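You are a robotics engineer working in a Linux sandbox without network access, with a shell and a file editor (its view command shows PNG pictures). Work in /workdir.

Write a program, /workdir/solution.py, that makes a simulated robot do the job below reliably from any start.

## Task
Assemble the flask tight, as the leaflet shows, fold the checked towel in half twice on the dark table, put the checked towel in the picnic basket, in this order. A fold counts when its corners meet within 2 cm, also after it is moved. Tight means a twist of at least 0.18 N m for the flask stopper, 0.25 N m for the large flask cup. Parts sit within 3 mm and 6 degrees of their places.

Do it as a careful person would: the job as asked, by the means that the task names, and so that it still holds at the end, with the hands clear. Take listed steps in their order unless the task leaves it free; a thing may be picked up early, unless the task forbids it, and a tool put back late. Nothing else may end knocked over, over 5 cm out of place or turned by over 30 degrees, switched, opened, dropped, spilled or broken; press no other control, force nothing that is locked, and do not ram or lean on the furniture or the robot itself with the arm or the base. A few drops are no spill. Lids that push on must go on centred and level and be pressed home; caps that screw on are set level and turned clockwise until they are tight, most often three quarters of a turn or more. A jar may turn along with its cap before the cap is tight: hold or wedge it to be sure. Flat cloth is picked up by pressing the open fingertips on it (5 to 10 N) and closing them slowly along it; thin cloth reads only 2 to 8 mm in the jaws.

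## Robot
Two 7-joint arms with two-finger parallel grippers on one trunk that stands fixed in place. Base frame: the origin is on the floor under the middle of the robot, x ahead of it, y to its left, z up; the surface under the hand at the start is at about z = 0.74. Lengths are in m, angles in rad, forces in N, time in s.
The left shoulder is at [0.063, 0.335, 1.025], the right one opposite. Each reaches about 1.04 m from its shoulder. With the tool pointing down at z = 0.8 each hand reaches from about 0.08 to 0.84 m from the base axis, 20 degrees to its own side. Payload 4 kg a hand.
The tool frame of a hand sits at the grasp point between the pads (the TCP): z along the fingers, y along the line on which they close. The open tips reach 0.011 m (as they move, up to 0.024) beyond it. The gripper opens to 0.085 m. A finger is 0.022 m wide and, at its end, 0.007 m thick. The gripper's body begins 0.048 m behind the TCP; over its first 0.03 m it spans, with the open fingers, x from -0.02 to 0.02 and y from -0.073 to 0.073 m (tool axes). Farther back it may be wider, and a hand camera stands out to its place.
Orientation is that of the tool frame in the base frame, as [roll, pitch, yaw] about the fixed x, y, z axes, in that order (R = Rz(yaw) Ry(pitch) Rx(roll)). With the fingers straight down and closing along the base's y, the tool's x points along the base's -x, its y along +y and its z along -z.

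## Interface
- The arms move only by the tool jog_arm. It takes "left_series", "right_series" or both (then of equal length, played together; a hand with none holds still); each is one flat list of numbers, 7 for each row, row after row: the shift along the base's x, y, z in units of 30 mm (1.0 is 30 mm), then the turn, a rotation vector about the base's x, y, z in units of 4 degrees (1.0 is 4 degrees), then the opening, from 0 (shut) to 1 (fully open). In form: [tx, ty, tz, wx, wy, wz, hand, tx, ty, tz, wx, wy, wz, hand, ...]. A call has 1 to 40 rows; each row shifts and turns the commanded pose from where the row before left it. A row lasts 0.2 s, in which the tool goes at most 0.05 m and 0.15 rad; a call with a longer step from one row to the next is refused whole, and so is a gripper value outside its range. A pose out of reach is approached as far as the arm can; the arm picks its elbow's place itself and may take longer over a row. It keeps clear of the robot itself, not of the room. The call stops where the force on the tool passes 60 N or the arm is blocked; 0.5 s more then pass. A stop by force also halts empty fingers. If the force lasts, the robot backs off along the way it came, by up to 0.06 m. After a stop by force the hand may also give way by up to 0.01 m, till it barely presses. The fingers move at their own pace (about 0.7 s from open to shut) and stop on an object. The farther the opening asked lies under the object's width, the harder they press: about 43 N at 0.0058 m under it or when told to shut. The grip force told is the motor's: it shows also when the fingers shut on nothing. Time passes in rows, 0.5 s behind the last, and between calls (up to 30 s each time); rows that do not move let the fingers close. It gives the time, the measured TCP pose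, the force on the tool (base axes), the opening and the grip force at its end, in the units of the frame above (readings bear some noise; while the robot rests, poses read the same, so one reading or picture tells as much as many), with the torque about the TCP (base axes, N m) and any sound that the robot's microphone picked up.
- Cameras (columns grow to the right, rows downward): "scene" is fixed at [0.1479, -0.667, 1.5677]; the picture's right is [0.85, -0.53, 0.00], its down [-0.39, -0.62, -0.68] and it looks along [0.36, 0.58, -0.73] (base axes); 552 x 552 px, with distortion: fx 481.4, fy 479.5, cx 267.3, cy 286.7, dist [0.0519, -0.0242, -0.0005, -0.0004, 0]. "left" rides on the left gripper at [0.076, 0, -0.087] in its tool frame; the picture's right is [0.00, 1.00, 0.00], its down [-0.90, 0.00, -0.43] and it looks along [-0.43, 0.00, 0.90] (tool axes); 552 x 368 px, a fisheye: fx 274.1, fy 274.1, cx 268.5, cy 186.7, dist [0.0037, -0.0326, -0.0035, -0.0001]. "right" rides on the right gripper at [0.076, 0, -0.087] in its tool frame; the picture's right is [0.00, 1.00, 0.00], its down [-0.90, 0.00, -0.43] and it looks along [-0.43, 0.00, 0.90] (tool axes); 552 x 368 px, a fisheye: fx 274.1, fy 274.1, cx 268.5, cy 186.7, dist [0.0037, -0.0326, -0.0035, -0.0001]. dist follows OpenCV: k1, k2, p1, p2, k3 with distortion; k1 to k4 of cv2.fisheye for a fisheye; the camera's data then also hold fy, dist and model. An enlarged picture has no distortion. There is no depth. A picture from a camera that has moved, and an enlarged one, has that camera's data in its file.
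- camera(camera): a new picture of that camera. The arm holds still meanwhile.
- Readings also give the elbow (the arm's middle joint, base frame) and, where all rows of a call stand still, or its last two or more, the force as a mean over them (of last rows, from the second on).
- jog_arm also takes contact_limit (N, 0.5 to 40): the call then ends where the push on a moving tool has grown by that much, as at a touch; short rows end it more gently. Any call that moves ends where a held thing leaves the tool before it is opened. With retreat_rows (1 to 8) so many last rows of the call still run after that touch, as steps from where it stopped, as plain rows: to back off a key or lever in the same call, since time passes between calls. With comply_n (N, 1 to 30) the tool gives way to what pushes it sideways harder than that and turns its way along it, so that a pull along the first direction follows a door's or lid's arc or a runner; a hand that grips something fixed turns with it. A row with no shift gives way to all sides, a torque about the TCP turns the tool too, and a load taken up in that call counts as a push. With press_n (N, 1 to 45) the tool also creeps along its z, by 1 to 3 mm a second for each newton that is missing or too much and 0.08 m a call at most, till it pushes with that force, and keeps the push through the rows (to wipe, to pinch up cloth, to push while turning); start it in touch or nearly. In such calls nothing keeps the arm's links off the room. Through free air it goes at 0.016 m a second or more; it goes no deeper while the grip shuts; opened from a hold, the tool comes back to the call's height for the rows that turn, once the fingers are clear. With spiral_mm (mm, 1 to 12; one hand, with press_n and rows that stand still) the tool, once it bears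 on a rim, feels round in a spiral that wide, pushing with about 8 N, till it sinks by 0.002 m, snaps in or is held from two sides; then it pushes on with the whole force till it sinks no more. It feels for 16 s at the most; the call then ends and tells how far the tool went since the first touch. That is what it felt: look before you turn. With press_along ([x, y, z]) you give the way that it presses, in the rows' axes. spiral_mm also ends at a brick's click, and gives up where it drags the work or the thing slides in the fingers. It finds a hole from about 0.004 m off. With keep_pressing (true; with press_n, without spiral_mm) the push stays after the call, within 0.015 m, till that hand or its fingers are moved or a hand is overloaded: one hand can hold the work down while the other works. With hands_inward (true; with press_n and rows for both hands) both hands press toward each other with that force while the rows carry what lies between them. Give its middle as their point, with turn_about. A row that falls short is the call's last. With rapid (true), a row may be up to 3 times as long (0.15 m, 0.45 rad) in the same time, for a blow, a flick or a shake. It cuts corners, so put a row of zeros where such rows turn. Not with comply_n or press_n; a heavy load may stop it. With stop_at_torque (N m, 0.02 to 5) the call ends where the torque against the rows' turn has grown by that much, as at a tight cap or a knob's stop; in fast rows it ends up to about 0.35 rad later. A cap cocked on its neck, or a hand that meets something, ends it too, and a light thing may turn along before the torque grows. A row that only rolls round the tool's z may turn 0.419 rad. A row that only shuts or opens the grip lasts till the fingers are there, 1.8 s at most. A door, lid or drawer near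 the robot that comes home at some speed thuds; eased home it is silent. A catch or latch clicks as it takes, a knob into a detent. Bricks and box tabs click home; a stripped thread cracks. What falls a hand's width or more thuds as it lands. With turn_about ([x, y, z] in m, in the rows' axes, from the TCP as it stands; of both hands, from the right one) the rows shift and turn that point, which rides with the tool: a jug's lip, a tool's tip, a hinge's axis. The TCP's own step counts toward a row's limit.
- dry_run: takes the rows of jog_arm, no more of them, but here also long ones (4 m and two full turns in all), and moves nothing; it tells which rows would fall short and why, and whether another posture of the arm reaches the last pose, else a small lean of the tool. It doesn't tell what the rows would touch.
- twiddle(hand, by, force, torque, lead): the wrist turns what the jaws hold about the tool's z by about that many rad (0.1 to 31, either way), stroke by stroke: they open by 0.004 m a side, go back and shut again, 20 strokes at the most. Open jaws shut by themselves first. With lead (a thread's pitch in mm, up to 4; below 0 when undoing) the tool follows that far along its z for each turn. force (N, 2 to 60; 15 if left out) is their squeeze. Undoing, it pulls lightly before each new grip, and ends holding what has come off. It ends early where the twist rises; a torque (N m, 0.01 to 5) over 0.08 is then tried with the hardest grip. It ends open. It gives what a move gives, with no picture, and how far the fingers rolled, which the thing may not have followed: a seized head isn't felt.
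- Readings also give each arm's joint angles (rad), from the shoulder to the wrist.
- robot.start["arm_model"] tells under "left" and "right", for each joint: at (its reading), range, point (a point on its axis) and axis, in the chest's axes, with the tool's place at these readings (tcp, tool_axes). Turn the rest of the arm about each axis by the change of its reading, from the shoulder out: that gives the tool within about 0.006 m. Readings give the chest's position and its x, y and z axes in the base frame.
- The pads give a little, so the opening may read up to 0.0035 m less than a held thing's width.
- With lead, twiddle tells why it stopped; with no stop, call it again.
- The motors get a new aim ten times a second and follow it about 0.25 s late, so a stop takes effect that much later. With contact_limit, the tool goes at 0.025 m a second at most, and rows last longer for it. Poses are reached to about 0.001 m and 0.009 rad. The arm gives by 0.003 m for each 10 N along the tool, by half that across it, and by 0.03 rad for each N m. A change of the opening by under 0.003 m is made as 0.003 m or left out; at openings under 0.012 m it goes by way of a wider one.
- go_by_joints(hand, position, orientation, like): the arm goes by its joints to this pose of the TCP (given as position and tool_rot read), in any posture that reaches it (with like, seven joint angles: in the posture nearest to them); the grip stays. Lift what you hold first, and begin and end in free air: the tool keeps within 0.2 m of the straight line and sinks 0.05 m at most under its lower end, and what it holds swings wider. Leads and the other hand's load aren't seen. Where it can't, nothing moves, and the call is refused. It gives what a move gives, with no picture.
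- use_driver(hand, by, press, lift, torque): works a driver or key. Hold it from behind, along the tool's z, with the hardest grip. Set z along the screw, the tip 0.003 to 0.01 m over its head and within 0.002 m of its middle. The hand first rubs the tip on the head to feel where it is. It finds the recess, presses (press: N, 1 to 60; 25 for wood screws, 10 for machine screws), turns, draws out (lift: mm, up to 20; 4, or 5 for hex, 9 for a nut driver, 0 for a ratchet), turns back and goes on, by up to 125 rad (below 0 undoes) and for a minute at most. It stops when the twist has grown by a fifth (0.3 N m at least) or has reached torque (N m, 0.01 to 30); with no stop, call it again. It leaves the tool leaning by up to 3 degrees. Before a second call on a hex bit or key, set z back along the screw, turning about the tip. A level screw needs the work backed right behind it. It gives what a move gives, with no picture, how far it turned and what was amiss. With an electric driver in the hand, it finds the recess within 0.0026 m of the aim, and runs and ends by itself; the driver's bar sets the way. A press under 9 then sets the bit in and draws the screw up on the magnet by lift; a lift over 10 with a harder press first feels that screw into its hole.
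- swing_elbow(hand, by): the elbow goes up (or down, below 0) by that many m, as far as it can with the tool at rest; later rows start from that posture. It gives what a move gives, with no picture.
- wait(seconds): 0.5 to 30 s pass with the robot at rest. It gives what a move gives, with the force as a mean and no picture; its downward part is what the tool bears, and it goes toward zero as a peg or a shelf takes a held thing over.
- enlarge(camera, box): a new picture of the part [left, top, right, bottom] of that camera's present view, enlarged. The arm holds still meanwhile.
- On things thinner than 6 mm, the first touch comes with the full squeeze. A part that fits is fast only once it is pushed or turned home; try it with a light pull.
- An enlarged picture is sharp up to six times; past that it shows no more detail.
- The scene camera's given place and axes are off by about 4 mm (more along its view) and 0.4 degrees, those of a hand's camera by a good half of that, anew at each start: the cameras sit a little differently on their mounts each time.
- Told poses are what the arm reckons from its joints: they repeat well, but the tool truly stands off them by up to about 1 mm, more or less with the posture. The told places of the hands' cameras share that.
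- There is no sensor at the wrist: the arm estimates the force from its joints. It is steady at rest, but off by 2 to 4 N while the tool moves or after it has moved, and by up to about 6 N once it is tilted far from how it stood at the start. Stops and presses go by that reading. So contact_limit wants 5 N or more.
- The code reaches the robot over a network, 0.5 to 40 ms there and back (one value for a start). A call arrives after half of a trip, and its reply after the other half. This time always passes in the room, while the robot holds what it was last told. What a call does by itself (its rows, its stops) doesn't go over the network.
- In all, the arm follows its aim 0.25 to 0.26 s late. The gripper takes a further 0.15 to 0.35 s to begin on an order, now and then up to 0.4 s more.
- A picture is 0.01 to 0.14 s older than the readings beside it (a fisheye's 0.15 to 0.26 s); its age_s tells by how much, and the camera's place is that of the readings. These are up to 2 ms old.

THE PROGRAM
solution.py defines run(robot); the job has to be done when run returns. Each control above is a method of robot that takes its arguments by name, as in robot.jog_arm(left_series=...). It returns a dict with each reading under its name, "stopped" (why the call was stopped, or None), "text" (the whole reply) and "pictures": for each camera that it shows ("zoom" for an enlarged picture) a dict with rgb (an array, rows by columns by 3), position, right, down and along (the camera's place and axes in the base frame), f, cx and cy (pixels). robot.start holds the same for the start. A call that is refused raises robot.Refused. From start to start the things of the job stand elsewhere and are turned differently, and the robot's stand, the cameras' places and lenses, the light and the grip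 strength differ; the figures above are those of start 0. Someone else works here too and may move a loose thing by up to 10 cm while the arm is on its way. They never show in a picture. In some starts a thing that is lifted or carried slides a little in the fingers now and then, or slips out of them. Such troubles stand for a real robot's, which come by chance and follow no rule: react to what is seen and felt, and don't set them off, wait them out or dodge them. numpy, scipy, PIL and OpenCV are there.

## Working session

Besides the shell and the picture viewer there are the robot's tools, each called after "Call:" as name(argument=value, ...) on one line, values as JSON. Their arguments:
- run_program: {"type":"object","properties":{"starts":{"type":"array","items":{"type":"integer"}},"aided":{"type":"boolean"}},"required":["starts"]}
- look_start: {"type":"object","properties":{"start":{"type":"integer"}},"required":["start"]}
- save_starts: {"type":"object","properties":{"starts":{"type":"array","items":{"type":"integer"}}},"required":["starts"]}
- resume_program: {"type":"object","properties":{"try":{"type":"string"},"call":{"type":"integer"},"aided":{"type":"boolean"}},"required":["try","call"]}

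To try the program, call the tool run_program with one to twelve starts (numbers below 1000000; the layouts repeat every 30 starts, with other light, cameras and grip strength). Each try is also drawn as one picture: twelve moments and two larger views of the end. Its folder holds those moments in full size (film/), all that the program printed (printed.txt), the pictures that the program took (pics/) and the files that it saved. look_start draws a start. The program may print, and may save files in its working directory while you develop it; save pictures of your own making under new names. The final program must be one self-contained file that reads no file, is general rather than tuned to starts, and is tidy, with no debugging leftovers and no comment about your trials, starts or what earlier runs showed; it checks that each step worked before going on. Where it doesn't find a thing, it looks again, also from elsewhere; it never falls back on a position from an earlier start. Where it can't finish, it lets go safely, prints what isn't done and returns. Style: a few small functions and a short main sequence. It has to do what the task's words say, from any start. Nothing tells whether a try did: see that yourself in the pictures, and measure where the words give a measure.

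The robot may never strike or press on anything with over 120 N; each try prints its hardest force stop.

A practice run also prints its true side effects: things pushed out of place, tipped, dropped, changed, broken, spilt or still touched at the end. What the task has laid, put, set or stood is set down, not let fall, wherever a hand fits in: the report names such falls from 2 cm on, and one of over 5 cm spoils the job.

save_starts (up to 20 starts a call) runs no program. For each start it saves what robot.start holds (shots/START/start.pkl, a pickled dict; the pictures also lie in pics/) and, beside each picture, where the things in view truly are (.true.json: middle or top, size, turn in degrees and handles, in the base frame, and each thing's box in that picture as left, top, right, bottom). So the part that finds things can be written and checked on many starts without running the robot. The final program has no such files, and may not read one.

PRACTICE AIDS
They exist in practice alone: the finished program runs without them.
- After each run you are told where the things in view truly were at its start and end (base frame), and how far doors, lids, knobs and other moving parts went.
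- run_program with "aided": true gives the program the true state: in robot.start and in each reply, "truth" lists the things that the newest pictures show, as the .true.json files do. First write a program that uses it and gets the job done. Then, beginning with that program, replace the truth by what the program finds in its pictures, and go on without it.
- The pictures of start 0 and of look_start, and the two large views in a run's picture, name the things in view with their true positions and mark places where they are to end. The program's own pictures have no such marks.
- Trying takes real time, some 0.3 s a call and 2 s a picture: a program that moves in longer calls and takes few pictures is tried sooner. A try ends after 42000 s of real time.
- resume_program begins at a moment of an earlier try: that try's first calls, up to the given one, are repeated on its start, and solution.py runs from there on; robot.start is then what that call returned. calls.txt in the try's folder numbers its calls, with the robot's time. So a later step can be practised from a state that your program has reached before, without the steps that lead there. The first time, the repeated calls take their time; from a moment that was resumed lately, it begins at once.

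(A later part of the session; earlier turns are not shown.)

Call:
run_program(starts=[100,109,117,103,119,111,112,93,94,98,106,114], aided=true)

```text
start 100: the program ran to its end; ended at 1226 s after 584 calls; force stops 0; side effects: none; picture: runs/080_start100/film.png
truly, at the start (base frame, m): tea flask middle [0.381, 0.576, 0.821], turned -138.0 degrees; cork sleeve middle [0.571, 0.578, 0.77], turned -44.0 degrees; grip band middle [0.655, 0.423, 0.749], turned 121.0 degrees; shoulder ring middle [0.45, 0.469, 0.745], turned -96.0 degrees; leaf infuser middle [0.7, 0.544, 0.765], turned -175.0 degrees; stopper seal middle [0.468, 0.6, 0.746], turned 11.0 degrees; small flask cup middle [0.573, 0.494, 0.764], turned 87.0 degrees; flask stopper middle [0.57, 0.21, 0.751], turned 7.0 degrees; large flask cup middle [0.375, 0.381, 0.771], turned 101.0 degrees; checked towel middle [0.473, 0.101, 0.763], its own corners [[0.474, 0.151, 0.741], [0.536, 0.076, 0.778], [0.483, 0.091, 0.795], [0.385, 0.195, 0.741]], 24% lying open; dark table top [0.58, 0.61, 0.74], turned -90.0 degrees; picnic basket top [0.609, -0.241, 0.745], turned -87.0 degrees; red airlock middle [0.63, 0.743, 0.778], turned -90.0 degrees; airlock bell middle [0.51, 0.8, 0.755], turned -90.0 degrees; yellow vented lid middle [0.415, 0.79, 0.75], turned -90.0 degrees; blue airlock middle [0.63, 0.805, 0.778], turned -90.0 degrees
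truly, at the end (base frame, m): tea flask middle [0.381, 0.576, 0.821], turned -138.0 degrees; cork sleeve middle [0.571, 0.578, 0.77], turned -44.0 degrees; grip band middle [0.79, 0.548, 0.749], turned 165.0 degrees; shoulder ring middle [0.791, 0.62, 0.745], turned -62.0 degrees; leaf infuser middle [0.7, 0.544, 0.765], turned -175.0 degrees; stopper seal middle [0.468, 0.6, 0.746], turned 11.0 degrees; small flask cup middle [0.791, 0.69, 0.764], turned 113.0 degrees; flask stopper middle [0.721, 0.689, 0.752], turned 69.0 degrees; large flask cup middle [0.791, 0.48, 0.771], turned 41.0 degrees; checked towel middle [0.55, 0.14, 0.747], its own corners [[0.424, 0.346, 0.741], [0.442, -0.063, 0.76], [0.603, -0.069, 0.762], [0.647, 0.342, 0.749]], 63% lying open; dark table top [0.58, 0.61, 0.74], turned -90.0 degrees; picnic basket top [0.61, -0.243, 0.745], turned -87.0 degrees; flask leaflet middle [0.704, 0.102, 0.883], turned -92.0 degrees; picnic basket middle [0.61, -0.243, 0.767], turned -87.0 degrees; red airlock middle [0.63, 0.743, 0.778], turned -90.0 degrees
the hands were stopped on their way to the towel; trying again
the hands were stopped on their way to the towel; trying again
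the hands were stopped on their way to the towel; trying again

start 109: the program ran to its end; ended at 1216 s after 549 calls; force stops 0; side effects: none; picture: runs/080_start109/film.png
truly, at the start (base frame, m): tea flask middle [0.487, 0.413, 0.821], turned 30.0 degrees; cork sleeve middle [0.514, 0.315, 0.77], turned 24.0 degrees; grip band middle [0.643, 0.377, 0.749], turned -122.0 degrees; shoulder ring middle [0.668, 0.251, 0.745], turned -30.0 degrees; leaf infuser middle [0.31, 0.01, 0.765], turned 172.0 degrees; stopper seal middle [0.508, 0.104, 0.746], turned 13.0 degrees; small flask cup middle [0.532, 0.03, 0.764], turned 139.0 degrees; flask stopper middle [0.343, 0.18, 0.751], turned -2.0 degrees; large flask cup middle [0.477, 0.2, 0.771], turned 90.0 degrees; checked towel middle [0.45, -0.216, 0.763], its own corners [[0.463, -0.171, 0.741], [0.532, -0.266, 0.775], [0.451, -0.222, 0.798], [0.401, -0.108, 0.741]], 24% lying open; dark table top [0.53, 0.36, 0.74], turned -90.0 degrees; picnic basket top [0.537, -0.42, 0.745], turned -86.0 degrees; flask leaflet middle [0.662, -0.059, 0.883], turned -90.0 degrees; red airlock middle [0.58, 0.493, 0.778], turned -90.0 degrees; airlock bell middle [0.46, 0.55, 0.755], turned -90.0 degrees; blue airlock middle [0.58, 0.555, 0.778], turned -90.0 degrees
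truly, at the end (base frame, m): tea flask middle [0.487, 0.413, 0.821], turned 30.0 degrees; cork sleeve middle [0.739, 0.37, 0.77], turned -148.0 degrees; grip band middle [0.74, 0.44, 0.749], turned -58.0 degrees; shoulder ring middle [0.668, 0.251, 0.745], turned -30.0 degrees; leaf infuser middle [0.6, 0.44, 0.765], turned -50.0 degrees; stopper seal middle [0.671, 0.44, 0.746], turned 90.0 degrees; small flask cup middle [0.672, 0.37, 0.764], turned -68.0 degrees; flask stopper middle [0.742, 0.229, 0.752], turned -174.0 degrees; large flask cup middle [0.739, 0.3, 0.771], turned -26.0 degrees; checked towel middle [0.484, 0.004, 0.744], its own corners [[0.561, -0.188, 0.758], [0.573, 0.194, 0.757], [0.33, 0.211, 0.741], [0.376, -0.208, 0.759]], 75% lying open; dark table top [0.53, 0.36, 0.74], turned -90.0 degrees; picnic basket top [0.537, -0.42, 0.745], turned -86.0 degrees; flask leaflet middle [0.662, -0.059, 0.883], turned -90.0 degrees; picnic basket middle [0.537, -0.42, 0.767], turned -86.0 degrees; red airlock middle [0.58, 0.493, 0.778], turned -90.0 degrees; blue airlock middle [0.58, 0.555, 0.778], turned -90.0 degrees

start 117: the program ran to its end; ended at 1150 s after 525 calls; force stops 0; side effects: none; picture: runs/080_start117/film.png
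truly, at the start (base frame, m): tea flask middle [0.813, 0.266, 0.821], turned 76.0 degrees; cork sleeve middle [0.435, 0.329, 0.77], turned -69.0 degrees; grip band middle [0.589, 0.125, 0.749], turned 62.0 degrees; shoulder ring middle [0.651, 0.224, 0.745], turned -152.0 degrees; leaf infuser middle [0.421, 0.144, 0.765], turned -66.0 degrees; stopper seal middle [0.556, 0.47, 0.746], turned 156.0 degrees; small flask cup middle [0.683, 0.363, 0.764], turned 53.0 degrees; flask stopper middle [0.517, 0.237, 0.751], turned -102.0 degrees; large flask cup middle [0.778, 0.441, 0.771], turned 13.0 degrees; checked towel middle [0.565, -0.089, 0.764], its own corners [[0.571, -0.02, 0.741], [0.663, -0.098, 0.765], [0.574, -0.092, 0.807], [0.473, 0.01, 0.741]], 24% lying open; dark table top [0.63, 0.46, 0.74], turned -90.0 degrees; picnic basket top [0.547, -0.406, 0.745], turned -96.0 degrees; flask leaflet middle [0.763, -0.061, 0.883], turned -89.0 degrees; picnic basket middle [0.547, -0.406, 0.767], turned -96.0 degrees
truly, at the end (base frame, m): tea flask middle [0.813, 0.266, 0.821], turned 76.0 degrees; cork sleeve middle [0.841, 0.47, 0.77], turned -52.0 degrees; grip band middle [0.721, 0.48, 0.749], turned 88.0 degrees; shoulder ring middle [0.761, 0.54, 0.745], turned -75.0 degrees; leaf infuser middle [0.79, 0.329, 0.765], turned -92.0 degrees; stopper seal middle [0.556, 0.47, 0.746], turned 156.0 degrees; small flask cup middle [0.841, 0.541, 0.764], turned 113.0 degrees; flask stopper middle [0.84, 0.38, 0.752], turned -103.0 degrees; large flask cup middle [0.778, 0.441, 0.771], turned 13.0 degrees; checked towel middle [0.6, 0.031, 0.745], its own corners [[0.574, 0.279, 0.741], [0.402, -0.111, 0.751], [0.643, -0.215, 0.748], [0.706, 0.191,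 0.749]], 69% lying open; dark table top [0.63, 0.46, 0.74], turned -90.0 degrees; picnic basket top [0.547, -0.406, 0.745], turned -96.0 degrees; flask leaflet middle [0.763, -0.061, 0.883], turned -89.0 degrees; picnic basket middle [0.547, -0.406, 0.767], turned -96.0 degrees; red airlock middle [0.68, 0.593, 0.778], turned -90.0 degrees

start 103: the program ran to its end; ended at 1488 s after 769 calls; force stops 0; side effects: none; picture: runs/080_start103/film.png
truly, at the start (base frame, m): tea flask middle [0.696, 0.4, 0.821], turned -51.0 degrees; cork sleeve middle [0.457, 0.668, 0.77], turned 179.0 degrees; grip band middle [0.588, 0.185, 0.749], turned -87.0 degrees; shoulder ring middle [0.521, 0.494, 0.745], turned -107.0 degrees; leaf infuser middle [0.504, 0.412, 0.765], turned -176.0 degrees; stopper seal middle [0.426, 0.482, 0.746], turned -109.0 degrees; small flask cup middle [0.596, 0.276, 0.764], turned 167.0 degrees; flask stopper middle [0.417, 0.289, 0.751], turned -150.0 degrees; large flask cup middle [0.656, 0.536, 0.771], turned 46.0 degrees; checked towel middle [0.59, 0.006, 0.762], its own corners [[0.622, 0.047, 0.741], [0.637, -0.063, 0.777], [0.595, -0.035, 0.794], [0.53, 0.065, 0.741]], 27% lying open; dark table top [0.63, 0.56, 0.74], turned -90.0 degrees; picnic basket top [0.658, -0.281, 0.745], turned -84.0 degrees; flask leaflet middle [0.774, 0.119, 0.883], turned -93.0 degrees; picnic basket middle [0.658, -0.281, 0.767], turned -84.0 degrees
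truly, at the end (base frame, m): tea flask middle [0.841, 0.642, 0.821], turned -43.0 degrees; cork sleeve middle [0.457, 0.668, 0.77], turned 179.0 degrees; grip band middle [0.78, 0.541, 0.749], turned -44.0 degrees; shoulder ring middle [0.841, 0.572, 0.745], turned 39.0 degrees; leaf infuser middle [0.84, 0.43, 0.765], turned 175.0 degrees; stopper seal middle [0.84, 0.502, 0.746], turned 178.0 degrees; small flask cup middle [0.84, 0.36, 0.764], turned 133.0 degrees; flask stopper middle [0.78, 0.61, 0.752], turned -159.0 degrees; large flask cup middle [0.656, 0.536, 0.771], turned 46.0 degrees; checked towel middle [0.661, -0.28, 0.749], its own corners [[0.763, -0.195, 0.763], [0.744, -0.194, 0.759], [0.742, -0.196, 0.766], [0.749, -0.191, 0.75]], 27% lying open; dark table top [0.63, 0.56, 0.74], turned -90.0 degrees; picnic basket top [0.658, -0.281, 0.745], turned -84.0 degrees; picnic basket middle [0.658, -0.281, 0.767], turned -84.0 degrees; flask leaflet middle [0.777, 0.116, 0.883], turned -94.0 degrees

start 119: the program ran to its end; ended at 1032 s after 554 calls; force stops 0; side effects: none; picture: runs/080_start119/film.png
truly, at the start (base frame, m): tea flask middle [0.539, -0.053, 0.821], turned -166.0 degrees; cork sleeve middle [0.582, 0.069, 0.77], turned -106.0 degrees; grip band middle [0.282, 0.222, 0.749], turned 81.0 degrees; shoulder ring middle [0.572, 0.21, 0.745], turned -8.0 degrees; leaf infuser middle [0.48, 0.101, 0.765], turned 62.0 degrees; stopper seal middle [0.489, -0.178, 0.746], turned 41.0 degrees; small flask cup middle [0.339, -0.15, 0.764], turned 10.0 degrees; flask stopper middle [0.653, 0.144, 0.751], turned -77.0 degrees; large flask cup middle [0.403, 0.09, 0.771], turned 106.0 degrees; checked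 towel middle [0.39, -0.349, 0.763], its own corners [[0.41, -0.282, 0.741], [0.461, -0.457, 0.741], [0.375, -0.369, 0.815], [0.358, -0.236, 0.741]], 26% lying open; dark table top [0.48, 0.21, 0.74], turned -90.0 degrees; picnic basket top [0.426, -0.602, 0.745], turned -90.0 degrees; flask leaflet middle [0.664, -0.315, 0.883], turned -90.0 degrees; picnic basket middle [0.426, -0.602, 0.767], turned -90.0 degrees
truly, at the end (base frame, m): tea flask middle [0.248, 0.272, 0.766], turned -69.0 degrees; cork sleeve middle [0.641, 0.043, 0.77], turned -122.0 degrees; grip band middle [0.302, 0.005, 0.749], turned 40.0 degrees; shoulder ring middle [0.618, 0.204, 0.745], turned 9.0 degrees; leaf infuser middle [0.602, 0.126, 0.765], turned 138.0 degrees; stopper seal middle [0.568, -0.143, 0.746], turned 24.0 degrees; small flask cup middle [0.571, -0.101, 0.764], turned -16.0 degrees; flask stopper middle [0.653, 0.144, 0.751], turned -77.0 degrees; large flask cup middle [0.599, 0.082, 0.771], turned 115.0 degrees; checked towel middle [0.51, 0.003, 0.747], its own corners [[0.528, -0.261, 0.741], [0.374, 0.124, 0.743], [0.564, 0.212, 0.779], [0.365, -0.083, 0.757]], 49% lying open; dark table top [0.48, 0.21, 0.74], turned -90.0 degrees; picnic basket top [0.426, -0.602, 0.745], turned -90.0 degrees; red airlock middle [0.53, 0.343, 0.778], turned -90.0 degrees; flask leaflet middle [0.665, -0.315, 0.883], turned -90.0 degrees; blue airlock middle [0.53, 0.405, 0.778], turned -90.0 degrees; drying block middle [0.53, 0.405, 0.753], turned -90.0 degrees
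the towel did not follow both hands; trying again
the towel did not follow both hands; trying again
the fingers did not get the towel; trying again
the fingers did not get the towel; trying again
the fingers did not get the towel; trying again
the fingers did not get the towel; trying again
the towel did not follow both hands; trying again
the fingers did not get the towel; trying again

start 111: the program ran to its end; ended at 1478 s after 744 calls; force stops 0; side effects: none; picture: runs/080_start111/film.png
truly, at the start (base frame, m): tea flask middle [0.706, -0.241, 0.821], turned 68.0 degrees; cork sleeve middle [0.659, -0.045, 0.77], turned 108.0 degrees; grip band middle [0.606, -0.37, 0.749], turned 127.0 degrees; shoulder ring middle [0.545, -0.215, 0.745], turned -152.0 degrees; leaf infuser middle [0.581, 0.064, 0.765], turned -137.0 degrees; stopper seal middle [0.597, -0.137, 0.746], turned -46.0 degrees; small flask cup middle [0.422, 0.036, 0.764], turned -177.0 degrees; flask stopper middle [0.462, -0.341, 0.751], turned 5.0 degrees; large flask cup middle [0.491, -0.037, 0.771], turned 13.0 degrees; checked towel middle [0.465, -0.547, 0.763], its own corners [[0.482, -0.486, 0.741], [0.564, -0.601, 0.792], [0.47, -0.572, 0.803], [0.427, -0.438, 0.741]], 25% lying open; dark table top [0.58, 0.01, 0.74], turned -90.0 degrees; picnic basket top [0.528, -0.856, 0.745], turned -90.0 degrees; red airlock middle [0.63, 0.143, 0.778], turned -90.0 degrees; yellow vented lid middle [0.415, 0.19, 0.75], turned -90.0 degrees; airlock bell middle [0.51, 0.2, 0.755], turned -90.0 degrees; blue airlock middle [0.63, 0.205, 0.778], turned -90.0 degrees
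truly, at the end (base frame, m): tea flask middle [0.706, -0.241, 0.821], turned 68.0 degrees; cork sleeve middle [0.79, -0.118, 0.77], turned 151.0 degrees; grip band middle [0.791, -0.8, 0.749], turned 127.0 degrees; shoulder ring middle [0.72, -0.1, 0.745], turned -143.0 degrees; leaf infuser middle [0.79, 0.09, 0.765], turned -137.0 degrees; stopper seal middle [0.721, -0.028, 0.746], turned -41.0 degrees; small flask cup middle [0.739, 0.039, 0.764], turned -177.0 degrees; flask stopper middle [0.74, -0.171, 0.752], turned 30.0 degrees; large flask cup middle [0.79, -0.05, 0.771], turned 39.0 degrees; checked towel middle [0.529, -0.853, 0.749], its own corners [[0.64, -0.922, 0.754], [0.637, -0.925, 0.747], [0.618, -0.939, 0.746], [0.628, -0.922, 0.759]], 27% lying open; dark table top [0.58, 0.01, 0.74], turned -90.0 degrees; picnic basket top [0.528, -0.856, 0.745], turned -90.0 degrees; picnic basket middle [0.528, -0.856, 0.767], turned -90.0 degrees; bottle stand middle [0.52, 0.54, 0.755], turned -90.0 degrees; blue vented lid middle [0.415, 0.34, 0.75], turned -90.0 degrees; airlock bell middle [0.51, 0.34, 0.755], turned -90.0 degrees

start 112: the program crashed; ended at 137 s after 86 calls; force stops 0; side effects: none; picture: runs/080_start112/film.png
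truly, at the start (base frame, m): tea flask middle [0.511, 0.04, 0.821], turned 51.0 degrees; cork sleeve middle [0.673, 0.335, 0.77], turned 95.0 degrees; grip band middle [0.848, 0.136, 0.749], turned 159.0 degrees; shoulder ring middle [0.672, 0.21, 0.745], turned 57.0 degrees; leaf infuser middle [0.518, 0.306, 0.765], turned -73.0 degrees; stopper seal middle [0.467, 0.226, 0.746], turned -147.0 degrees; small flask cup middle [0.776, 0.05, 0.764], turned -139.0 degrees; flask stopper middle [0.558, 0.214, 0.751], turned -28.0 degrees; large flask cup middle [0.675, 0.041, 0.771], turned -152.0 degrees; checked towel middle [0.601, -0.244, 0.762], its own corners [[0.595, -0.181, 0.741], [0.718, -0.317, 0.741], [0.614, -0.255, 0.797], [0.53, -0.156, 0.741]], 25% lying open; dark table top [0.68, 0.31, 0.74], turned -90.0 degrees; picnic basket top [0.592, -0.452, 0.745], turned -95.0 degrees; picnic basket middle [0.592, -0.452, 0.767], turned -95.0 degrees; flask leaflet middle [0.837, -0.216, 0.883], turned -89.0 degrees
truly, at the end (base frame, m): tea flask middle [0.891, 0.388, 0.821], turned 85.0 degrees; cork sleeve middle [0.891, 0.321, 0.77], turned 120.0 degrees; grip band middle [0.848, 0.136, 0.749], turned 159.0 degrees; shoulder ring middle [0.672, 0.21, 0.745], turned 57.0 degrees; leaf infuser middle [0.891, 0.25, 0.765], turned -47.0 degrees; stopper seal middle [0.821, 0.391, 0.746], turned -53.0 degrees; small flask cup middle [0.776, 0.05, 0.764], turned -139.0 degrees; flask stopper middle [0.83, 0.29, 0.752], turned -11.0 degrees; large flask cup middle [0.675, 0.041, 0.771], turned -152.0 degrees; checked towel middle [0.601, -0.244, 0.762], its own corners [[0.595, -0.181, 0.741], [0.718, -0.317, 0.741], [0.614, -0.255, 0.797], [0.53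, -0.156, 0.741]], 25% lying open; dark table top [0.68, 0.31, 0.74], turned -90.0 degrees; picnic basket top [0.592, -0.452, 0.745], turned -95.0 degrees; red airlock middle [0.73, 0.443, 0.778], turned -90.0 degrees; blue airlock middle [0.73, 0.505, 0.778], turned -90.0 degrees; drying block middle [0.73, 0.505, 0.753], turned -90.0 degrees; yellow airlock middle [0.73, 0.567, 0.778], turned -90.0 degrees
Traceback (most recent call last):
  File "solution.py", line 2222, in run
    arms=L,R=arms_of(robot); s,table,zone=prelude(arms); V['layout']=s; dice=np.random.default_rng(s); packed=False
                                          ~~~~~~~^^^^^^
  File "solution.py", line 2092, in prelude
    for a in arms: rest(a,table)
                   ~~~~^^^^^^^^^
  File "solution.py", line 670, in rest
    travel(arm, table, *rest_pose(arm))
    ~~~~~~^^^^^^^^^^^^^^^^^^^^^^^^^^^^^
  File "solution.py", line 642, in travel
    raise Mishap(f"the {arm.side} arm was stopped on its way")
<run_path>.Mishap: the left arm was stopped on its way

start 93: the program ran to its end; ended at 537 s after 480 calls; force stops 0; side effects: flask stopper on the floor; picnic towel on the floor; picture: runs/080_start93/film.png
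truly, at the start (base frame, m): tea flask middle [0.535, 0.273, 0.821], turned 65.0 degrees; cork sleeve middle [0.649, 0.305, 0.77], turned -178.0 degrees; grip band middle [0.628, 0.193, 0.749], turned 81.0 degrees; shoulder ring middle [0.503, 0.511, 0.745], turned -120.0 degrees; leaf infuser middle [0.59, 0.445, 0.765], turned 166.0 degrees; stopper seal middle [0.469, 0.398, 0.746], turned 34.0 degrees; small flask cup middle [0.37, 0.303, 0.764], turned 58.0 degrees; flask stopper middle [0.521, 0.116, 0.751], turned 111.0 degrees; large flask cup middle [0.665, 0.379, 0.771], turned -89.0 degrees; checked towel middle [0.439, -0.036, 0.764], its own corners [[0.468, 0.02, 0.741], [0.533, -0.089, 0.752], [0.464, -0.063, 0.797], [0.417, 0.072, 0.741]], 24% lying open; dark table top [0.53, 0.46, 0.74], turned -90.0 degrees; picnic basket top [0.468, -0.342, 0.745], turned -86.0 degrees; red airlock middle [0.58, 0.593, 0.778], turned -90.0 degrees; blue airlock middle [0.58, 0.655, 0.778], turned -90.0 degrees; airlock bell middle [0.46, 0.65, 0.755], turned -90.0 degrees; yellow vented lid middle [0.365, 0.64, 0.75], turned -90.0 degrees
truly, at the end (base frame, m): tea flask middle [0.741, 0.541, 0.821], turned 143.0 degrees; cork sleeve middle [0.741, 0.4, 0.77], turned -75.0 degrees; grip band middle [0.68, 0.51, 0.749], turned 124.0 degrees; shoulder ring middle [0.503, 0.511, 0.745], turned -120.0 degrees; leaf infuser middle [0.59, 0.445, 0.765], turned 166.0 degrees; stopper seal middle [0.741, 0.469, 0.746], turned 68.0 degrees; small flask cup middle [0.741, 0.329, 0.764], turned -164.0 degrees; large flask cup middle [0.665, 0.379, 0.771], turned -89.0 degrees; checked towel middle [0.233, -0.021, 0.047], its own corners [[0.235, 0.091, 0.085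], [0.34, -0.047, 0.004], [0.216, -0.196, 0.001], [0.257, 0.114, 0.059]], 22% lying open; dark table top [0.53, 0.46, 0.74], turned -90.0 degrees; picnic basket top [0.468, -0.342, 0.745], turned -86.0 degrees; flask leaflet middle [0.714, -0.074, 0.883], turned -90.0 degrees; picnic basket middle [0.468, -0.342, 0.767], turned -86.0 degrees
the towel is not to be seen; trying again
the towel is not to be seen; trying again
the towel is not to be seen; trying again
the towel is not to be seen; trying again
the towel is not to be seen; trying again
the towel is not to be seen; trying again
the towel is not to be seen; trying again
the towel is not to be seen; trying again
the towel is not to be seen; trying again
the towel is not to be seen; trying again
the towel is not to be seen; trying again
the towel is not to be seen; trying again
the towel is not to be seen; trying again
the towel is not to be seen; trying again
the towel is not to be seen; trying again
the towel is not to be seen; trying again
the towel is not to be seen; trying again
the towel is not to be seen; trying again
the towel is not to be seen; trying again
the towel is not to be seen; trying again
the towel is not to be seen; trying again
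the towel is not to be seen; trying again
the towel is not to be seen; trying again
the towel is not to be seen; trying again
the towel is not to be seen; trying again
the towel is not to be seen; trying again
the towel is not to be seen; trying again
the towel is not to be seen; trying again
the towel is not to be seen; trying again
the towel is not to be seen; trying again
the towel is not to be seen; trying again
the towel is not to be seen; trying again
the towel is not to be seen; trying again
the towel is not to be seen; trying again
the towel is not to be seen; trying again
the towel is not to be seen; trying again
the towel is not to be seen; trying again
the towel is not to be seen; trying again
the towel is not to be seen; trying again
the towel is not to be seen; trying again

start 94: the program ran to its end; ended at 1361 s after 698 calls; force stops 0; side effects: none; picture: runs/080_start94/film.png
truly, at the start (base frame, m): tea flask middle [0.519, 0.052, 0.821], turned 13.0 degrees; cork sleeve middle [0.485, 0.484, 0.77], turned -128.0 degrees; grip band middle [0.765, 0.199, 0.749], turned 159.0 degrees; shoulder ring middle [0.507, 0.333, 0.745], turned -98.0 degrees; leaf infuser middle [0.662, 0.467, 0.765], turned 103.0 degrees; stopper seal middle [0.594, 0.399, 0.746], turned 12.0 degrees; small flask cup middle [0.387, 0.069, 0.764], turned 96.0 degrees; flask stopper middle [0.407, 0.133, 0.751], turned -156.0 degrees; large flask cup middle [0.517, 0.198, 0.771], turned 49.0 degrees; checked towel middle [0.461, -0.112, 0.761], its own corners [[0.455, -0.082, 0.741], [0.551, -0.152, 0.779], [0.477, -0.147, 0.805], [0.409, -0.007, 0.741]], 24% lying open; dark table top [0.58, 0.41, 0.74], turned -90.0 degrees; picnic basket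 top [0.5, -0.412, 0.745], turned -81.0 degrees; flask leaflet middle [0.764, -0.115, 0.883], turned -90.0 degrees
truly, at the end (base frame, m): tea flask middle [0.79, 0.42, 0.821], turned 45.0 degrees; cork sleeve middle [0.485, 0.484, 0.77], turned -128.0 degrees; grip band middle [0.765, 0.199, 0.749], turned 159.0 degrees; shoulder ring middle [0.79, 0.351, 0.745], turned -48.0 degrees; leaf infuser middle [0.662, 0.467, 0.765], turned 103.0 degrees; stopper seal middle [0.791, 0.489, 0.746], turned 79.0 degrees; small flask cup middle [0.789, 0.13, 0.764], turned 35.0 degrees; flask stopper middle [0.719, 0.43, 0.752], turned -96.0 degrees; large flask cup middle [0.791, 0.28, 0.771], turned -7.0 degrees; checked towel middle [0.635, -0.014, 0.746], its own corners [[0.642, 0.244, 0.741], [0.504, -0.108, 0.75], [0.631, -0.251, 0.758], [0.486, 0.046, 0.741]], 46% lying open; dark table top [0.58, 0.41, 0.74], turned -90.0 degrees; picnic basket top [0.5, -0.412, 0.745], turned -81.0 degrees; flask leaflet middle [0.764, -0.115, 0.883], turned -90.0 degrees; picnic basket middle [0.5, -0.412, 0.767], turned -81.0 degrees; red airlock middle [0.63, 0.543, 0.778], turned -90.0 degrees; blue airlock middle [0.63, 0.605, 0.778], turned -90.0 degrees

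start 98: the program crashed; ended at 1016 s after 449 calls; force stops 0; side effects: none; picture: runs/080_start98/film.png
truly, at the start (base frame, m): tea flask middle [0.517, 0.285, 0.821], turned -152.0 degrees; cork sleeve middle [0.658, 0.515, 0.77], turned 53.0 degrees; grip band middle [0.492, 0.154, 0.749], turned 80.0 degrees; shoulder ring middle [0.517, 0.507, 0.745], turned 157.0 degrees; leaf infuser middle [0.593, 0.41, 0.765], turned -35.0 degrees; stopper seal middle [0.434, 0.341, 0.746], turned 5.0 degrees; small flask cup middle [0.602, 0.123, 0.764], turned 174.0 degrees; flask stopper middle [0.602, 0.279, 0.751], turned -54.0 degrees; large flask cup middle [0.421, 0.45, 0.771], turned -73.0 degrees; checked towel middle [0.537, -0.03, 0.764], its own corners [[0.537, 0.011, 0.741], [0.627, -0.073, 0.774], [0.541, -0.035, 0.796], [0.461, 0.062, 0.741]], 22% lying open; dark table top [0.58, 0.51, 0.74], turned -90.0 degrees; picnic basket top [0.501, -0.314, 0.745], turned -87.0 degrees
truly, at the end (base frame, m): 
the fingers did not get the towel; trying again
the fingers did not get the towel; trying again
the hands were stopped on their way to the towel; trying again
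Traceback (most recent call last):
  File "solution.py", line 2237, in run
    shots(arms,table,o,'flat'); F1(arms,table,zone,o,lean1)
                                ~~^^^^^^^^^^^^^^^^^^^^^^^^^
  File "solution.py", line 2158, in F1
    poses={}; c=scene(arms[0],'FLAT'); near=c[np.argsort(c[:,0])[:2],:2]; near=near[np.argsort(-near[:,1])]
                                                         ~^^^^^
TypeError: 'NoneType' object is not subscriptable

start 106: the program ran to its end; ended at 1465 s after 660 calls; force stops 0; side effects: none; picture: runs/080_start106/film.png
truly, at the start (base frame, m): tea flask middle [0.568, 0.369, 0.821], turned -153.0 degrees; cork sleeve middle [0.55, 0.044, 0.77], turned 85.0 degrees; grip band middle [0.439, 0.459, 0.749], turned -89.0 degrees; shoulder ring middle [0.398, 0.36, 0.745], turned -64.0 degrees; leaf infuser middle [0.496, 0.267, 0.765], turned -171.0 degrees; stopper seal middle [0.671, 0.3, 0.746], turned 101.0 degrees; small flask cup middle [0.46, 0.058, 0.764], turned 155.0 degrees; flask stopper middle [0.37, 0.17, 0.751], turned 26.0 degrees; large flask cup middle [0.468, 0.173, 0.771], turned 143.0 degrees; checked towel middle [0.447, -0.24, 0.762], its own corners [[0.447, -0.212, 0.741], [0.523, -0.366, 0.741], [0.454, -0.258, 0.809], [0.38, -0.13, 0.741]], 27% lying open; dark table top [0.53, 0.36, 0.74], turned -90.0 degrees; picnic basket top [0.44, -0.484, 0.745], turned -92.0 degrees; flask leaflet middle [0.714, -0.165, 0.883], turned -90.0 degrees; red airlock middle [0.58, 0.493, 0.778], turned -90.0 degrees; airlock bell middle [0.46, 0.55, 0.755], turned -90.0 degrees; blue airlock middle [0.58, 0.555, 0.778], turned -90.0 degrees
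truly, at the end (base frame, m): tea flask middle [0.74, 0.44, 0.821], turned -96.0 degrees; cork sleeve middle [0.67, 0.369, 0.77], turned 25.0 degrees; grip band middle [0.439, 0.459, 0.749], turned -89.0 degrees; shoulder ring middle [0.741, 0.37, 0.745], turned -55.0 degrees; leaf infuser middle [0.74, 0.299, 0.765], turned 34.0 degrees; stopper seal middle [0.671, 0.3, 0.746], turned 101.0 degrees; small flask cup middle [0.74, 0.159, 0.764], turned 61.0 degrees; flask stopper middle [0.67, 0.439, 0.752], turned 154.0 degrees; large flask cup middle [0.741, 0.23, 0.771], turned 22.0 degrees; checked towel middle [0.479, 0.116, 0.742], its own corners [[0.273, -0.043, 0.743], [0.405, 0.329, 0.761], [0.658, 0.232, 0.757], [0.559, -0.128, 0.758]], 90% lying open; dark table top [0.53, 0.36, 0.74], turned -90.0 degrees; picnic basket top [0.44, -0.484, 0.745], turned -92.0 degrees; yellow vented lid middle [0.365, 0.54, 0.75], turned -90.0 degrees; airlock bell middle [0.46, 0.55, 0.755], turned -90.0 degrees; red airlock middle [0.58, 0.493, 0.778], turned -90.0 degrees; blue airlock middle [0.58, 0.555, 0.778], turned -90.0 degrees
the towel did not follow both hands; trying again
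the hands were stopped on their way to the towel; trying again

start 114: the program ran to its end; ended at 1258 s after 626 calls; force stops 0; side effects: none; picture: runs/080_start114/film.png
truly, at the start (base frame, m): tea flask middle [0.716, 0.185, 0.821], turned -144.0 degrees; cork sleeve middle [0.474, 0.353, 0.77], turned 40.0 degrees; grip band middle [0.557, 0.164, 0.749], turned 9.0 degrees; shoulder ring middle [0.463, 0.459, 0.745], turned -51.0 degrees; leaf infuser middle [0.389, 0.22, 0.765], turned 8.0 degrees; stopper seal middle [0.74, 0.319, 0.746], turned 114.0 degrees; small flask cup middle [0.561, 0.477, 0.764], turned 22.0 degrees; flask stopper middle [0.46, 0.18, 0.751], turned 178.0 degrees; large flask cup middle [0.604, 0.36, 0.771], turned 41.0 degrees; checked towel middle [0.506, -0.169, 0.765], its own corners [[0.546, -0.113, 0.743], [0.55, -0.266, 0.787], [0.499, -0.181, 0.787], [0.474, -0.057, 0.741]], 22% lying open; dark table top [0.58, 0.41, 0.74], turned -90.0 degrees; picnic basket top [0.508, -0.428, 0.745], turned -93.0 degrees; flask leaflet middle [0.761, -0.131, 0.883], turned -91.0 degrees; red airlock middle [0.63, 0.543, 0.778], turned -90.0 degrees; yellow vented lid middle [0.415, 0.59, 0.75], turned -90.0 degrees
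truly, at the end (base frame, m): tea flask middle [0.716, 0.185, 0.821], turned -144.0 degrees; cork sleeve middle [0.79, 0.42, 0.77], turned 108.0 degrees; grip band middle [0.721, 0.391, 0.749], turned 86.0 degrees; shoulder ring middle [0.463, 0.459, 0.745], turned -51.0 degrees; leaf infuser middle [0.789, 0.27, 0.765], turned -44.0 degrees; stopper seal middle [0.74, 0.319, 0.746], turned 114.0 degrees; small flask cup middle [0.561, 0.477, 0.764], turned 22.0 degrees; flask stopper middle [0.731, 0.461, 0.752], turned -140.0 degrees; large flask cup middle [0.791, 0.491, 0.771], turned 110.0 degrees; checked towel middle [0.543, -0.007, 0.742], its own corners [[0.646, 0.209, 0.757], [0.635, -0.199, 0.75], [0.398, -0.223, 0.741], [0.394, 0.205, 0.753]], 88% lying open; dark table top [0.58, 0.41, 0.74], turned -90.0 degrees; picnic basket top [0.508, -0.428, 0.745], turned -93.0 degrees; flask leaflet middle [0.761, -0.131, 0.883], turned -91.0 degrees; picnic basket middle [0.508, -0.428, 0.767], turned -93.0 degrees; red airlock middle [0.63, 0.543, 0.778], turned -90.0 degrees
the fingers did not get the towel; trying again
the fingers did not get the towel; trying again
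the fingers did not get the towel; trying again
```

```bash
cd /workdir; for d in runs/080_start*; do echo "== $d"; grep -E "ATTEMPT|REDO|FAILED|max gap|calibrate|aim|clamped [lr]|MISHAP|!!" $d/log.txt | cut -c1-110 | awk '{printf "%s ; ", $0} END {print ""}' | sed 's/  */ /g; s/MISHAP the towel is not to be seen ; //g' | cut -c1-1500; done
```

```text
== runs/080_start100
ATTEMPT 0 kind 0 lean 0.0 0.0 roll 0.35 real 136 ; calibrate left [ 0.4561 0.2508 0.0019 -0.0001] [0.0006] ; calibrate right [ 0.4618 -0.0115 -0.0027 0.0016] [0.0002] ; F1 aim left 0.5 ; F1 aim right 1.9 ; max gap xy 437 xyz 437 pairs [8, 9, 434, 433] ; F2 aim off -2.3 far left ; clamped l 4.9/7 r 3.5/40 ; max gap xy 7 xyz 15 pairs [7, 12, 4, 15] ; clamped r 4.3/39 ; max gap xy 12 xyz 18 pairs [12, 14, 7, 18] ; REDO done ; ATTEMPT 1 kind 1 lean 0.4 0.45 roll -0.1 real 2220 ; !! 819.8 ['stopped in row 28 (left hand): the arm was blocked (arm near the other arm); the commanded pose ; MISHAP the hands were stopped on their way to the towel ; !! 845.0 ['stopped in row 27 (left hand): the arm was blocked (arm near the other arm); the commanded pose ; MISHAP the hands were stopped on their way to the towel ; !! 870.4 ['stopped in row 26 (left hand): the arm was blocked (arm near the other arm); the commanded pose ; MISHAP the hands were stopped on their way to the towel ; FAILED time ; 
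== runs/080_start103
ATTEMPT 0 kind 3 lean 0.0 0.45 roll 0.35 real 230 ; calibrate left [ 0.4761 0.3301 -0.001 0.0016] [0.0007] ; calibrate right [0.4977 0.0725 0.0012 0.0005] [0.0006] ; F1 aim left -11.4 ; F1 aim right 4.3 ; max gap xy 464 xyz 464 pairs [109, 35, 429, 434] ; REDO the first fold came out askew ; ATTEMPT 1 kind 0 lean 0.4 0.0 roll -0.1 real 1309 ; F1 aim left 6.8 ; F1 aim right -0.5 ; max gap xy 436 xyz 436 pairs [12, 8, 427, 436] ; F2 aim off 0.7 far left ; clamped l 3.2/32 r 4.9/6 ; max gap xy 12 xyz 19 pairs [17, 9, 18, 9] ; clamped r 4.3/32 ; max gap xy 12 xyz 20 pairs [17, 11, 20, 10] ; REDO done ; ATTEMPT 2 kind 1 lean 0.0 0.0 roll -0.5 real 2753 ; F1 aim left 4.0 ; F1 aim right -6.2 ; max gap xy 437 xyz 437 pairs [23, 9, 437, 424] ; F2 aim off -0.1 far left ; clamped l 4.0/6 r 3.6/32 ; max gap xy 20 xyz 23 pairs [23, 12, 15, 23] ; clamped r 4.9/32 ; max gap xy 22 xyz 22 pairs [21, 8, 19, 21] ; REDO done ; ATTEMPT 3 kind 2 lean 0.4 0.45 roll 0.35 real 5619 ; FAILED time ; 
== runs/080_start106
ATTEMPT 0 kind 2 lean 0.0 0.45 roll -0.1 real 219 ; !! 252.5 ['stopped in row 3 (right hand): the held thing left the tool; the commanded pose is now the measu ; MISHAP the towel did not follow both hands ; !! 1396.4 ['stopped in row 29 (left hand): the arm was blocked (arm near the other arm); the commanded pose ; MISHAP the hands were stopped on their way to the towel ; FAILED time ; 
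== runs/080_start109
 !! 81.8 ['stopped in row 5 (left hand): the held thing left the tool; the commanded pose is now the measure ; !! 129.1 ['stopped in row 9 (left hand): the held thing left the tool; the commanded pose is now the measur ; ATTEMPT 0 kind 1 lean 0.0 0.0 roll -0.1 real 254 ; calibrate left [ 0.4174 0.1193 -0.0028 -0.0018] [0.0006] ; calibrate right [ 0.4146 -0.1382 -0.0001 0.0006] [0.0002] ; F1 aim left 3.3 ; F1 aim right 1.4 ; max gap xy 435 xyz 435 pairs [8, 9, 434, 427] ; F2 aim off -4.5 far left ; clamped l 5.6/8 r 3.2/35 ; max gap xy 17 xyz 17 pairs [11, 17, 4, 9] ; clamped r 4.8/34 ; max gap xy 19 xyz 19 pairs [14, 19, 5, 2] ; REDO done ; ATTEMPT 1 kind 2 lean 0.4 0.45 roll -0.5 real 3538 ; FAILED time ; 
== runs/080_start111
ATTEMPT 0 kind 1 lean 0.4 0.0 roll -0.5 real 218 ; calibrate left [ 0.4719 -0.0175 -0.0008 -0.0011] [0.0007] ; calibrate right [ 0.4829 -0.2755 0.0011 0.0016] [0.0007] ; F1 aim left 3.4 ; F1 aim right 0.2 ; max gap xy 434 xyz 434 pairs [6, 5, 432, 433] ; F2 aim off -1.0 far right ; clamped l 3.7/34 r 5.5/7 ; max gap xy 27 xyz 28 pairs [21, 4, 26, 8] ; clamped r 5.5/21 ; max gap xy 31 xyz 31 pairs [22, 23, 27, 16] ; REDO done ; ATTEMPT 1 kind 2 lean 0.0 0.45 roll 0.35 real 2219 ; !! 841.8 ['stopped in row 7 (right hand): the held thing left the tool; the commanded pose is now the measu ; !! 898.9 ['stopped in row 3 (left hand): the held thing left the tool; the commanded pose is now the measur ; F1 aim left 0.4 ; F1 aim right -3.7 ; max gap xy 437 xyz 437 pairs [9, 8, 434, 430] ; F2 aim off -3.7 far right ; clamped l 3.7/34 r 5.5/5 ; max gap xy 24 xyz 25 pairs [14, 22, 5, 19] ; clamped r 3.9/34 ; max gap xy 28 xyz 29 pairs [13, 23, 10, 25] ; REDO done ; ATTEMPT 2 kind 3 lean 0.4 0.45 roll -0.1 real 5522 ; FAILED time ; 
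== runs/080_start112
 !! 117.1 ['left hand out of reach, approached as far as the arm can: row 4 (row 4: joint 4, 7 at its end (1 ; !! 119.2 ['left hand out of reach, approached as far as the arm can: row 1 (row 1: joint 4, 7 at its end (1 ; !! 121.6 ['left hand out of reach, approached as far as the arm can: row 1 (row 1: joint 4, 7 at its end (1 ; !! 123.9 ['left hand out of reach, approached as far as the arm can: row 1 (row 1: joint 4, 7 at its end (1 ; !! 126.3 ['left hand out of reach, approached as far as the arm can: row 1 (row 1: joint 4, 7 at its end (1 ; !! 128.1 ['left hand out of reach, approached as far as the arm can: row 1 (row 1: joint 4, 7 at its end (1 ; !! 130.5 ['left hand out of reach, approached as far as the arm can: row 1 (row 1: joint 4, 7 at its end (1 ; !! 132.8 ['left hand out of reach, approached as far as the arm can: row 1 (row 1: joint 4, 7 at its end (1 ; !! 134.9 ['left hand out of reach, approached as far as the arm can: row 1 (row 1: joint 4, 7 at its end (1 ; !! 136.7 ['left hand out of reach, approached as far as the arm can: row 1 (row 1: joint 4, 7 at its end (1 ; 
== runs/080_start114
ATTEMPT 0 kind 3 lean 0.0 0.45 roll -0.5 real 135 ; MISHAP the fingers did not get the towel ; MISHAP the fingers did not get the towel ; !! 320.6 ['stopped in row 13 (right hand): the held thing left the tool; the commanded pose is now the meas ; !! 375.0 ['stopped in row 3 (right hand): the held thing left the tool; the commanded pose is now the measu ; MISHAP the fingers did not get the towel ; calibrate left [ 0.51 0.1228 -0.0007 0.0022] [0.0003] ; calibrate right [ 0.5019 -0.1355 0.0001 0.0007] [0.0003] ; F1 aim left 2.2 ; F1 aim right 3.6 ; max gap xy 433 xyz 433 pairs [8, 10, 430, 428] ; F2 aim off -6.1 far left ; clamped l 3.7/34 r 4.1/34 ;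 max gap xy 7 xyz 21 pairs [5, 6, 16, 21] ; clamped r 13.7/20 ; max gap xy 90 xyz 90 pairs [7, 78, 15, 84] ; REDO done ; ATTEMPT 1 kind 0 lean 0.4 0.0 roll 0.35 real 4221 ; FAILED time ; 
== runs/080_start117
ATTEMPT 0 kind 2 lean 0.0 0.45 roll -0.5 real 174 ; calibrate left [ 0.5143 0.104 -0.0005 0.0002] [0.0004] ; calibrate right [ 0.5261 -0.1608 -0.0053 -0.002 ] [0.0005] ; F1 aim left -1.9 ; F1 aim right 5.9 ; max gap xy 439 xyz 439 pairs [8, 6, 437, 431] ; F2 aim off 2.5 far left ; clamped l 0.0/34 r 2.7/42 ; REDO the towel did not follow both hands ; ATTEMPT 1 kind 3 lean 0.4 0.0 roll 0.35 real 925 ; F1 aim left 4.7 ; F1 aim right 3.4 ; max gap xy 469 xyz 469 pairs [31, 103, 430, 438] ; REDO the first fold came out askew ; ATTEMPT 2 kind 0 lean 0.0 0.0 roll -0.1 real 4608 ; FAILED time ; 
== runs/080_start119
 !! 35.4 ['stopped in row 21 (left hand): the arm was blocked; the commanded pose is now the measured one'] ; ATTEMPT 0 kind 0 lean 0.4 0.0 roll -0.1 real 216 ; MISHAP the towel did not follow both hands ; MISHAP the towel did not follow both hands ; !! 541.6 ['stops so far: 1'] ; !! 544.0 ['stops so far: 1'] ; MISHAP the fingers did not get the towel ; MISHAP the fingers did not get the towel ; MISHAP the fingers did not get the towel ; MISHAP the fingers did not get the towel ; MISHAP the towel did not follow both hands ; MISHAP the fingers did not get the towel ; FAILED time ; 
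== runs/080_start93
ATTEMPT 0 kind 3 lean 0.4 0.45 roll -0.1 real 734 ; FAILED the towel would not lie flat ; 
== runs/080_start94
ATTEMPT 0 kind 0 lean 0.0 0.0 roll -0.5 real 179 ; calibrate left [0.4906 0.1527 0.0018 0.0011] [0.0001] ; calibrate right [ 0.5163 -0.1084 -0.0012 0.0006] [0.0002] ; F1 aim left -4.1 ; F1 aim right 4.3 ; max gap xy 451 xyz 451 pairs [39, 15, 435, 437] ; REDO the first fold came out askew ; ATTEMPT 1 kind 1 lean 0.4 0.45 roll 0.35 real 974 ; F1 aim left 6.0 ; F1 aim right 0.0 ; max gap xy 437 xyz 437 pairs [3, 7, 434, 434] ; F2 aim off 2.3 far left ; clamped l 3.5/23 r 3.5/23 ; max gap xy 10 xyz 10 pairs [6, 9, 9, 3] ; clamped r 13.4/14 ; max gap xy 21 xyz 21 pairs [10, 17, 16, 4] ; REDO done ; ATTEMPT 2 kind 2 lean 0.0 0.45 roll -0.1 real 2651 ; F1 aim left -0.9 ; F1 aim right 0.8 ; max gap xy 431 xyz 431 pairs [26, 12, 428, 420] ; F2 aim off 5.6 far left ; clamped l 5.8/3 r 3.8/23 ; max gap xy 30 xyz 36 pairs [24, 14, 36, 15] ; REDO the second fold came out askew ; ATTEMPT 3 kind 3 lean 0.4 0.0 roll -0.5 real 4560 ; FAILED time ; 
== runs/080_start98
 !! 113.9 ['stopped in row 10 (left hand): the held thing left the tool; the commanded pose is now the measu ; ATTEMPT 0 kind 1 lean 0.0 0.0 roll 0.35 real 180 ; !! 289.1 ['stopped in row 3 (right hand): the held thing left the tool; the commanded pose is now the measu ; !! 309.1 ['stopped in row 2 (right hand): the held thing left the tool; the commanded pose is now the measu ; !! 338.0 ['stopped in row 2 (right hand): the held thing left the tool; the commanded pose is now the measu ; MISHAP the fingers did not get the towel ; !! 385.3 ['stopped in row 14 (left hand): the held thing left the tool; the commanded pose is now the measu ; !! 417.8 ['stopped in row 15 (left hand): the held thing left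 the tool; the commanded pose is now the measu ; !! 445.1 ['stopped in row 3 (left hand): the held thing left the tool; the commanded pose is now the measur ; MISHAP the fingers did not get the towel ; !! 646.9 ['stopped in row 15 (right hand): the held thing left the tool; the commanded pose is now the meas ; !! 707.0 ['stopped in row 27 (left hand): the arm was blocked (arm near the other arm); the commanded pose ; MISHAP the hands were stopped on their way to the towel ; calibrate left [0.5308 0.19 0.001 0.0007] [0.0009] ; calibrate right [ 0.5146 -0.0723 -0.0005 -0.0014] [0.0001] ; 
```

```bash
cd /workdir && cat dev/sheet.py; for d in runs/080_start*; do echo $d $(grep -c SIGHT $d/log.txt) $(ls $d | grep -c shot_); done
```

```text
import sys,cv2,numpy as np,glob
# usage: sheet.py RUN start:sights ...   e.g. 058 0:3,4,10
ims=[]
for a in sys.argv[2:]:
    s,ks=a.split(':')
    for k in ks.split(','):
        im=cv2.imread(glob.glob(f'/workdir/runs/{sys.argv[1]}*_start{s}/sight{k}.png')[0]); o=np.zeros((220,300,3),np.uint8); o[:im.shape[0],:im.shape[1]]=im; cv2.putText(o,f'{s}:{k}',(2,12),0,0.45,(255,255,0),1); ims.append(o)
ims+=[ims[0]*0]*(-len(ims)%4)
cv2.imwrite('/tmp/m.png',np.vstack([np.hstack(ims[i:i+4]) for i in range(0,len(ims),4)]))
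runs/080_start100 23 16
runs/080_start103 26 40
runs/080_start106 22 0
runs/080_start109 16 16
runs/080_start111 24 32
runs/080_start112 0 0
runs/080_start114 22 16
runs/080_start117 19 16
runs/080_start119 16 0
runs/080_start93 0 0
runs/080_start94 25 36
runs/080_start98 16 4
```

```bash
cd /workdir && python3 dev/sheet.py 080 106:0,1,2,3,4,5,6,7,8,9,10,11,12,13,14,15,16,17,18,19 && cp /tmp/m.png /tmp/m1.png; grep -E "SIGHT|taut|stroked" runs/080_start106/log.txt | sed 's/ t [0-9.]* real//; s/  */ /g' | cut -c1-150 | head -50
```

```text
SIGHT 0 size [254. 187.] area 0.267 miss [11, 40, 35, 6] 231 [[447,-212,1],[523,-366,1],[454,-258,69],[380,-130,1]] open 0.27 
 taut 0.286 l 2.0/28 r 1.6/32
SIGHT 1 size [310. 260.] area 0.362 miss [-6, 26, -2, 4] 570 [[526,-28,7],[306,192,1],[396,16,1],[607,224,22]] open 0.36 
 taut 0.313 l 3.2/32 r 2.0/30
SIGHT 2 size [293. 391.] area 0.768 miss [4, 8, -6, 7] 720 [[613,-167,29],[602,210,11],[356,185,1],[335,-176,9]] open 0.77 
 stroked l 85.7/1
 stroked l 85.7/2
 stroked l 85.7/0
 stroked r 85.7/1
 stroked r 85.1/0
 stroked r 85.7/1
SIGHT 3 size [306. 412.] area 0.873 miss [2, 6, 4, 6] 854 [[628,-186,1],[592,210,26],[351,206,1],[325,-163,9]] open 0.9 
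 taut 0.330 l 4.0/33 r 2.3/21
SIGHT 4 size [314. 414.] area 0.903 miss [5, 8, 3, 4] 1022 [[322,-197,7],[354,198,34],[634,165,18],[620,-203,17]] open 0.91 
 stroked l 85.7/1
 stroked l 85.7/1
 stroked l 85.7/1
 stroked l 85.7/0
 stroked l 85.1/0
 stroked r 85.7/2
 stroked r 85.1/0
 stroked r 85.7/0
 stroked r 85.1/0
 stroked r 85.7/1
SIGHT 5 size [316. 404.] area 0.906 miss [26, 8, 5, 5] 1247 [[309,-166,7],[354,226,33],[636,181,18],[608,-188,17]] open 0.92 
 taut 0.361 l 2.9/28 r 0.0/1
SIGHT 6 size [158. 448.] area 0.368 miss [-2, 20, -6, 27] 1522 [[433,-14,1],[404,-280,35],[422,2,5],[402,153,1]] open 0.37 
 taut 0.418 l 2.3/31 r 2.9/31
SIGHT 7 size [236. 478.] area 0.494 miss [17, 13, 0, 0] 1803 [[430,80,1],[650,-223,34],[408,-47,15],[615,254,1]] open 0.5 
 taut 0.317 l 4.3/3 r 4.3/32
SIGHT 8 size [265. 408.] area 0.611 miss [12, 3, -5, -3] 2187 [[501,215,1],[345,-121,1],[587,-158,25],[635,217,22]] open 0.61 
 taut 0.224 l 2.3/31 r 1.6/24
SIGHT 9 size [282. 412.] area 0.743 miss [3, 2, 0, 7] 2509 [[640,-133,5],[576,241,1],[334,203,29],[451,-154,4]] open 0.75 
 stroked l 85.7/1
 stroked l 85.7/1
 stroked l 85.7/1
 stroked r 85.7/2
 stroked r 85.1/0
SIGHT 10 size [286. 407.] area 0.760 miss [-5, -1, 4, 6] 2664 [[640,-105,1],[568,268,1],[332,225,24],[448,-124,4]] open 0.77 
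 taut 0.331 l 6.5/17 r 3.6/32
SIGHT 11 size [254. 412.] area 0.718 miss [20, 4, -4, 13] 2897 [[387,-208,8],[394,187,27],[595,176,32],[638,-185,1]] open 0.72 
 stroked l 86.0/2
 stroked l 85.1/0
 stroked l 85.7/2
 stroked l 85.7/0
 stroked l 85.7/1
 stroked r 85.7/0
 stroked r 85.1/0
 stroked r 85.7/0
 stroked r 85.7/1
```

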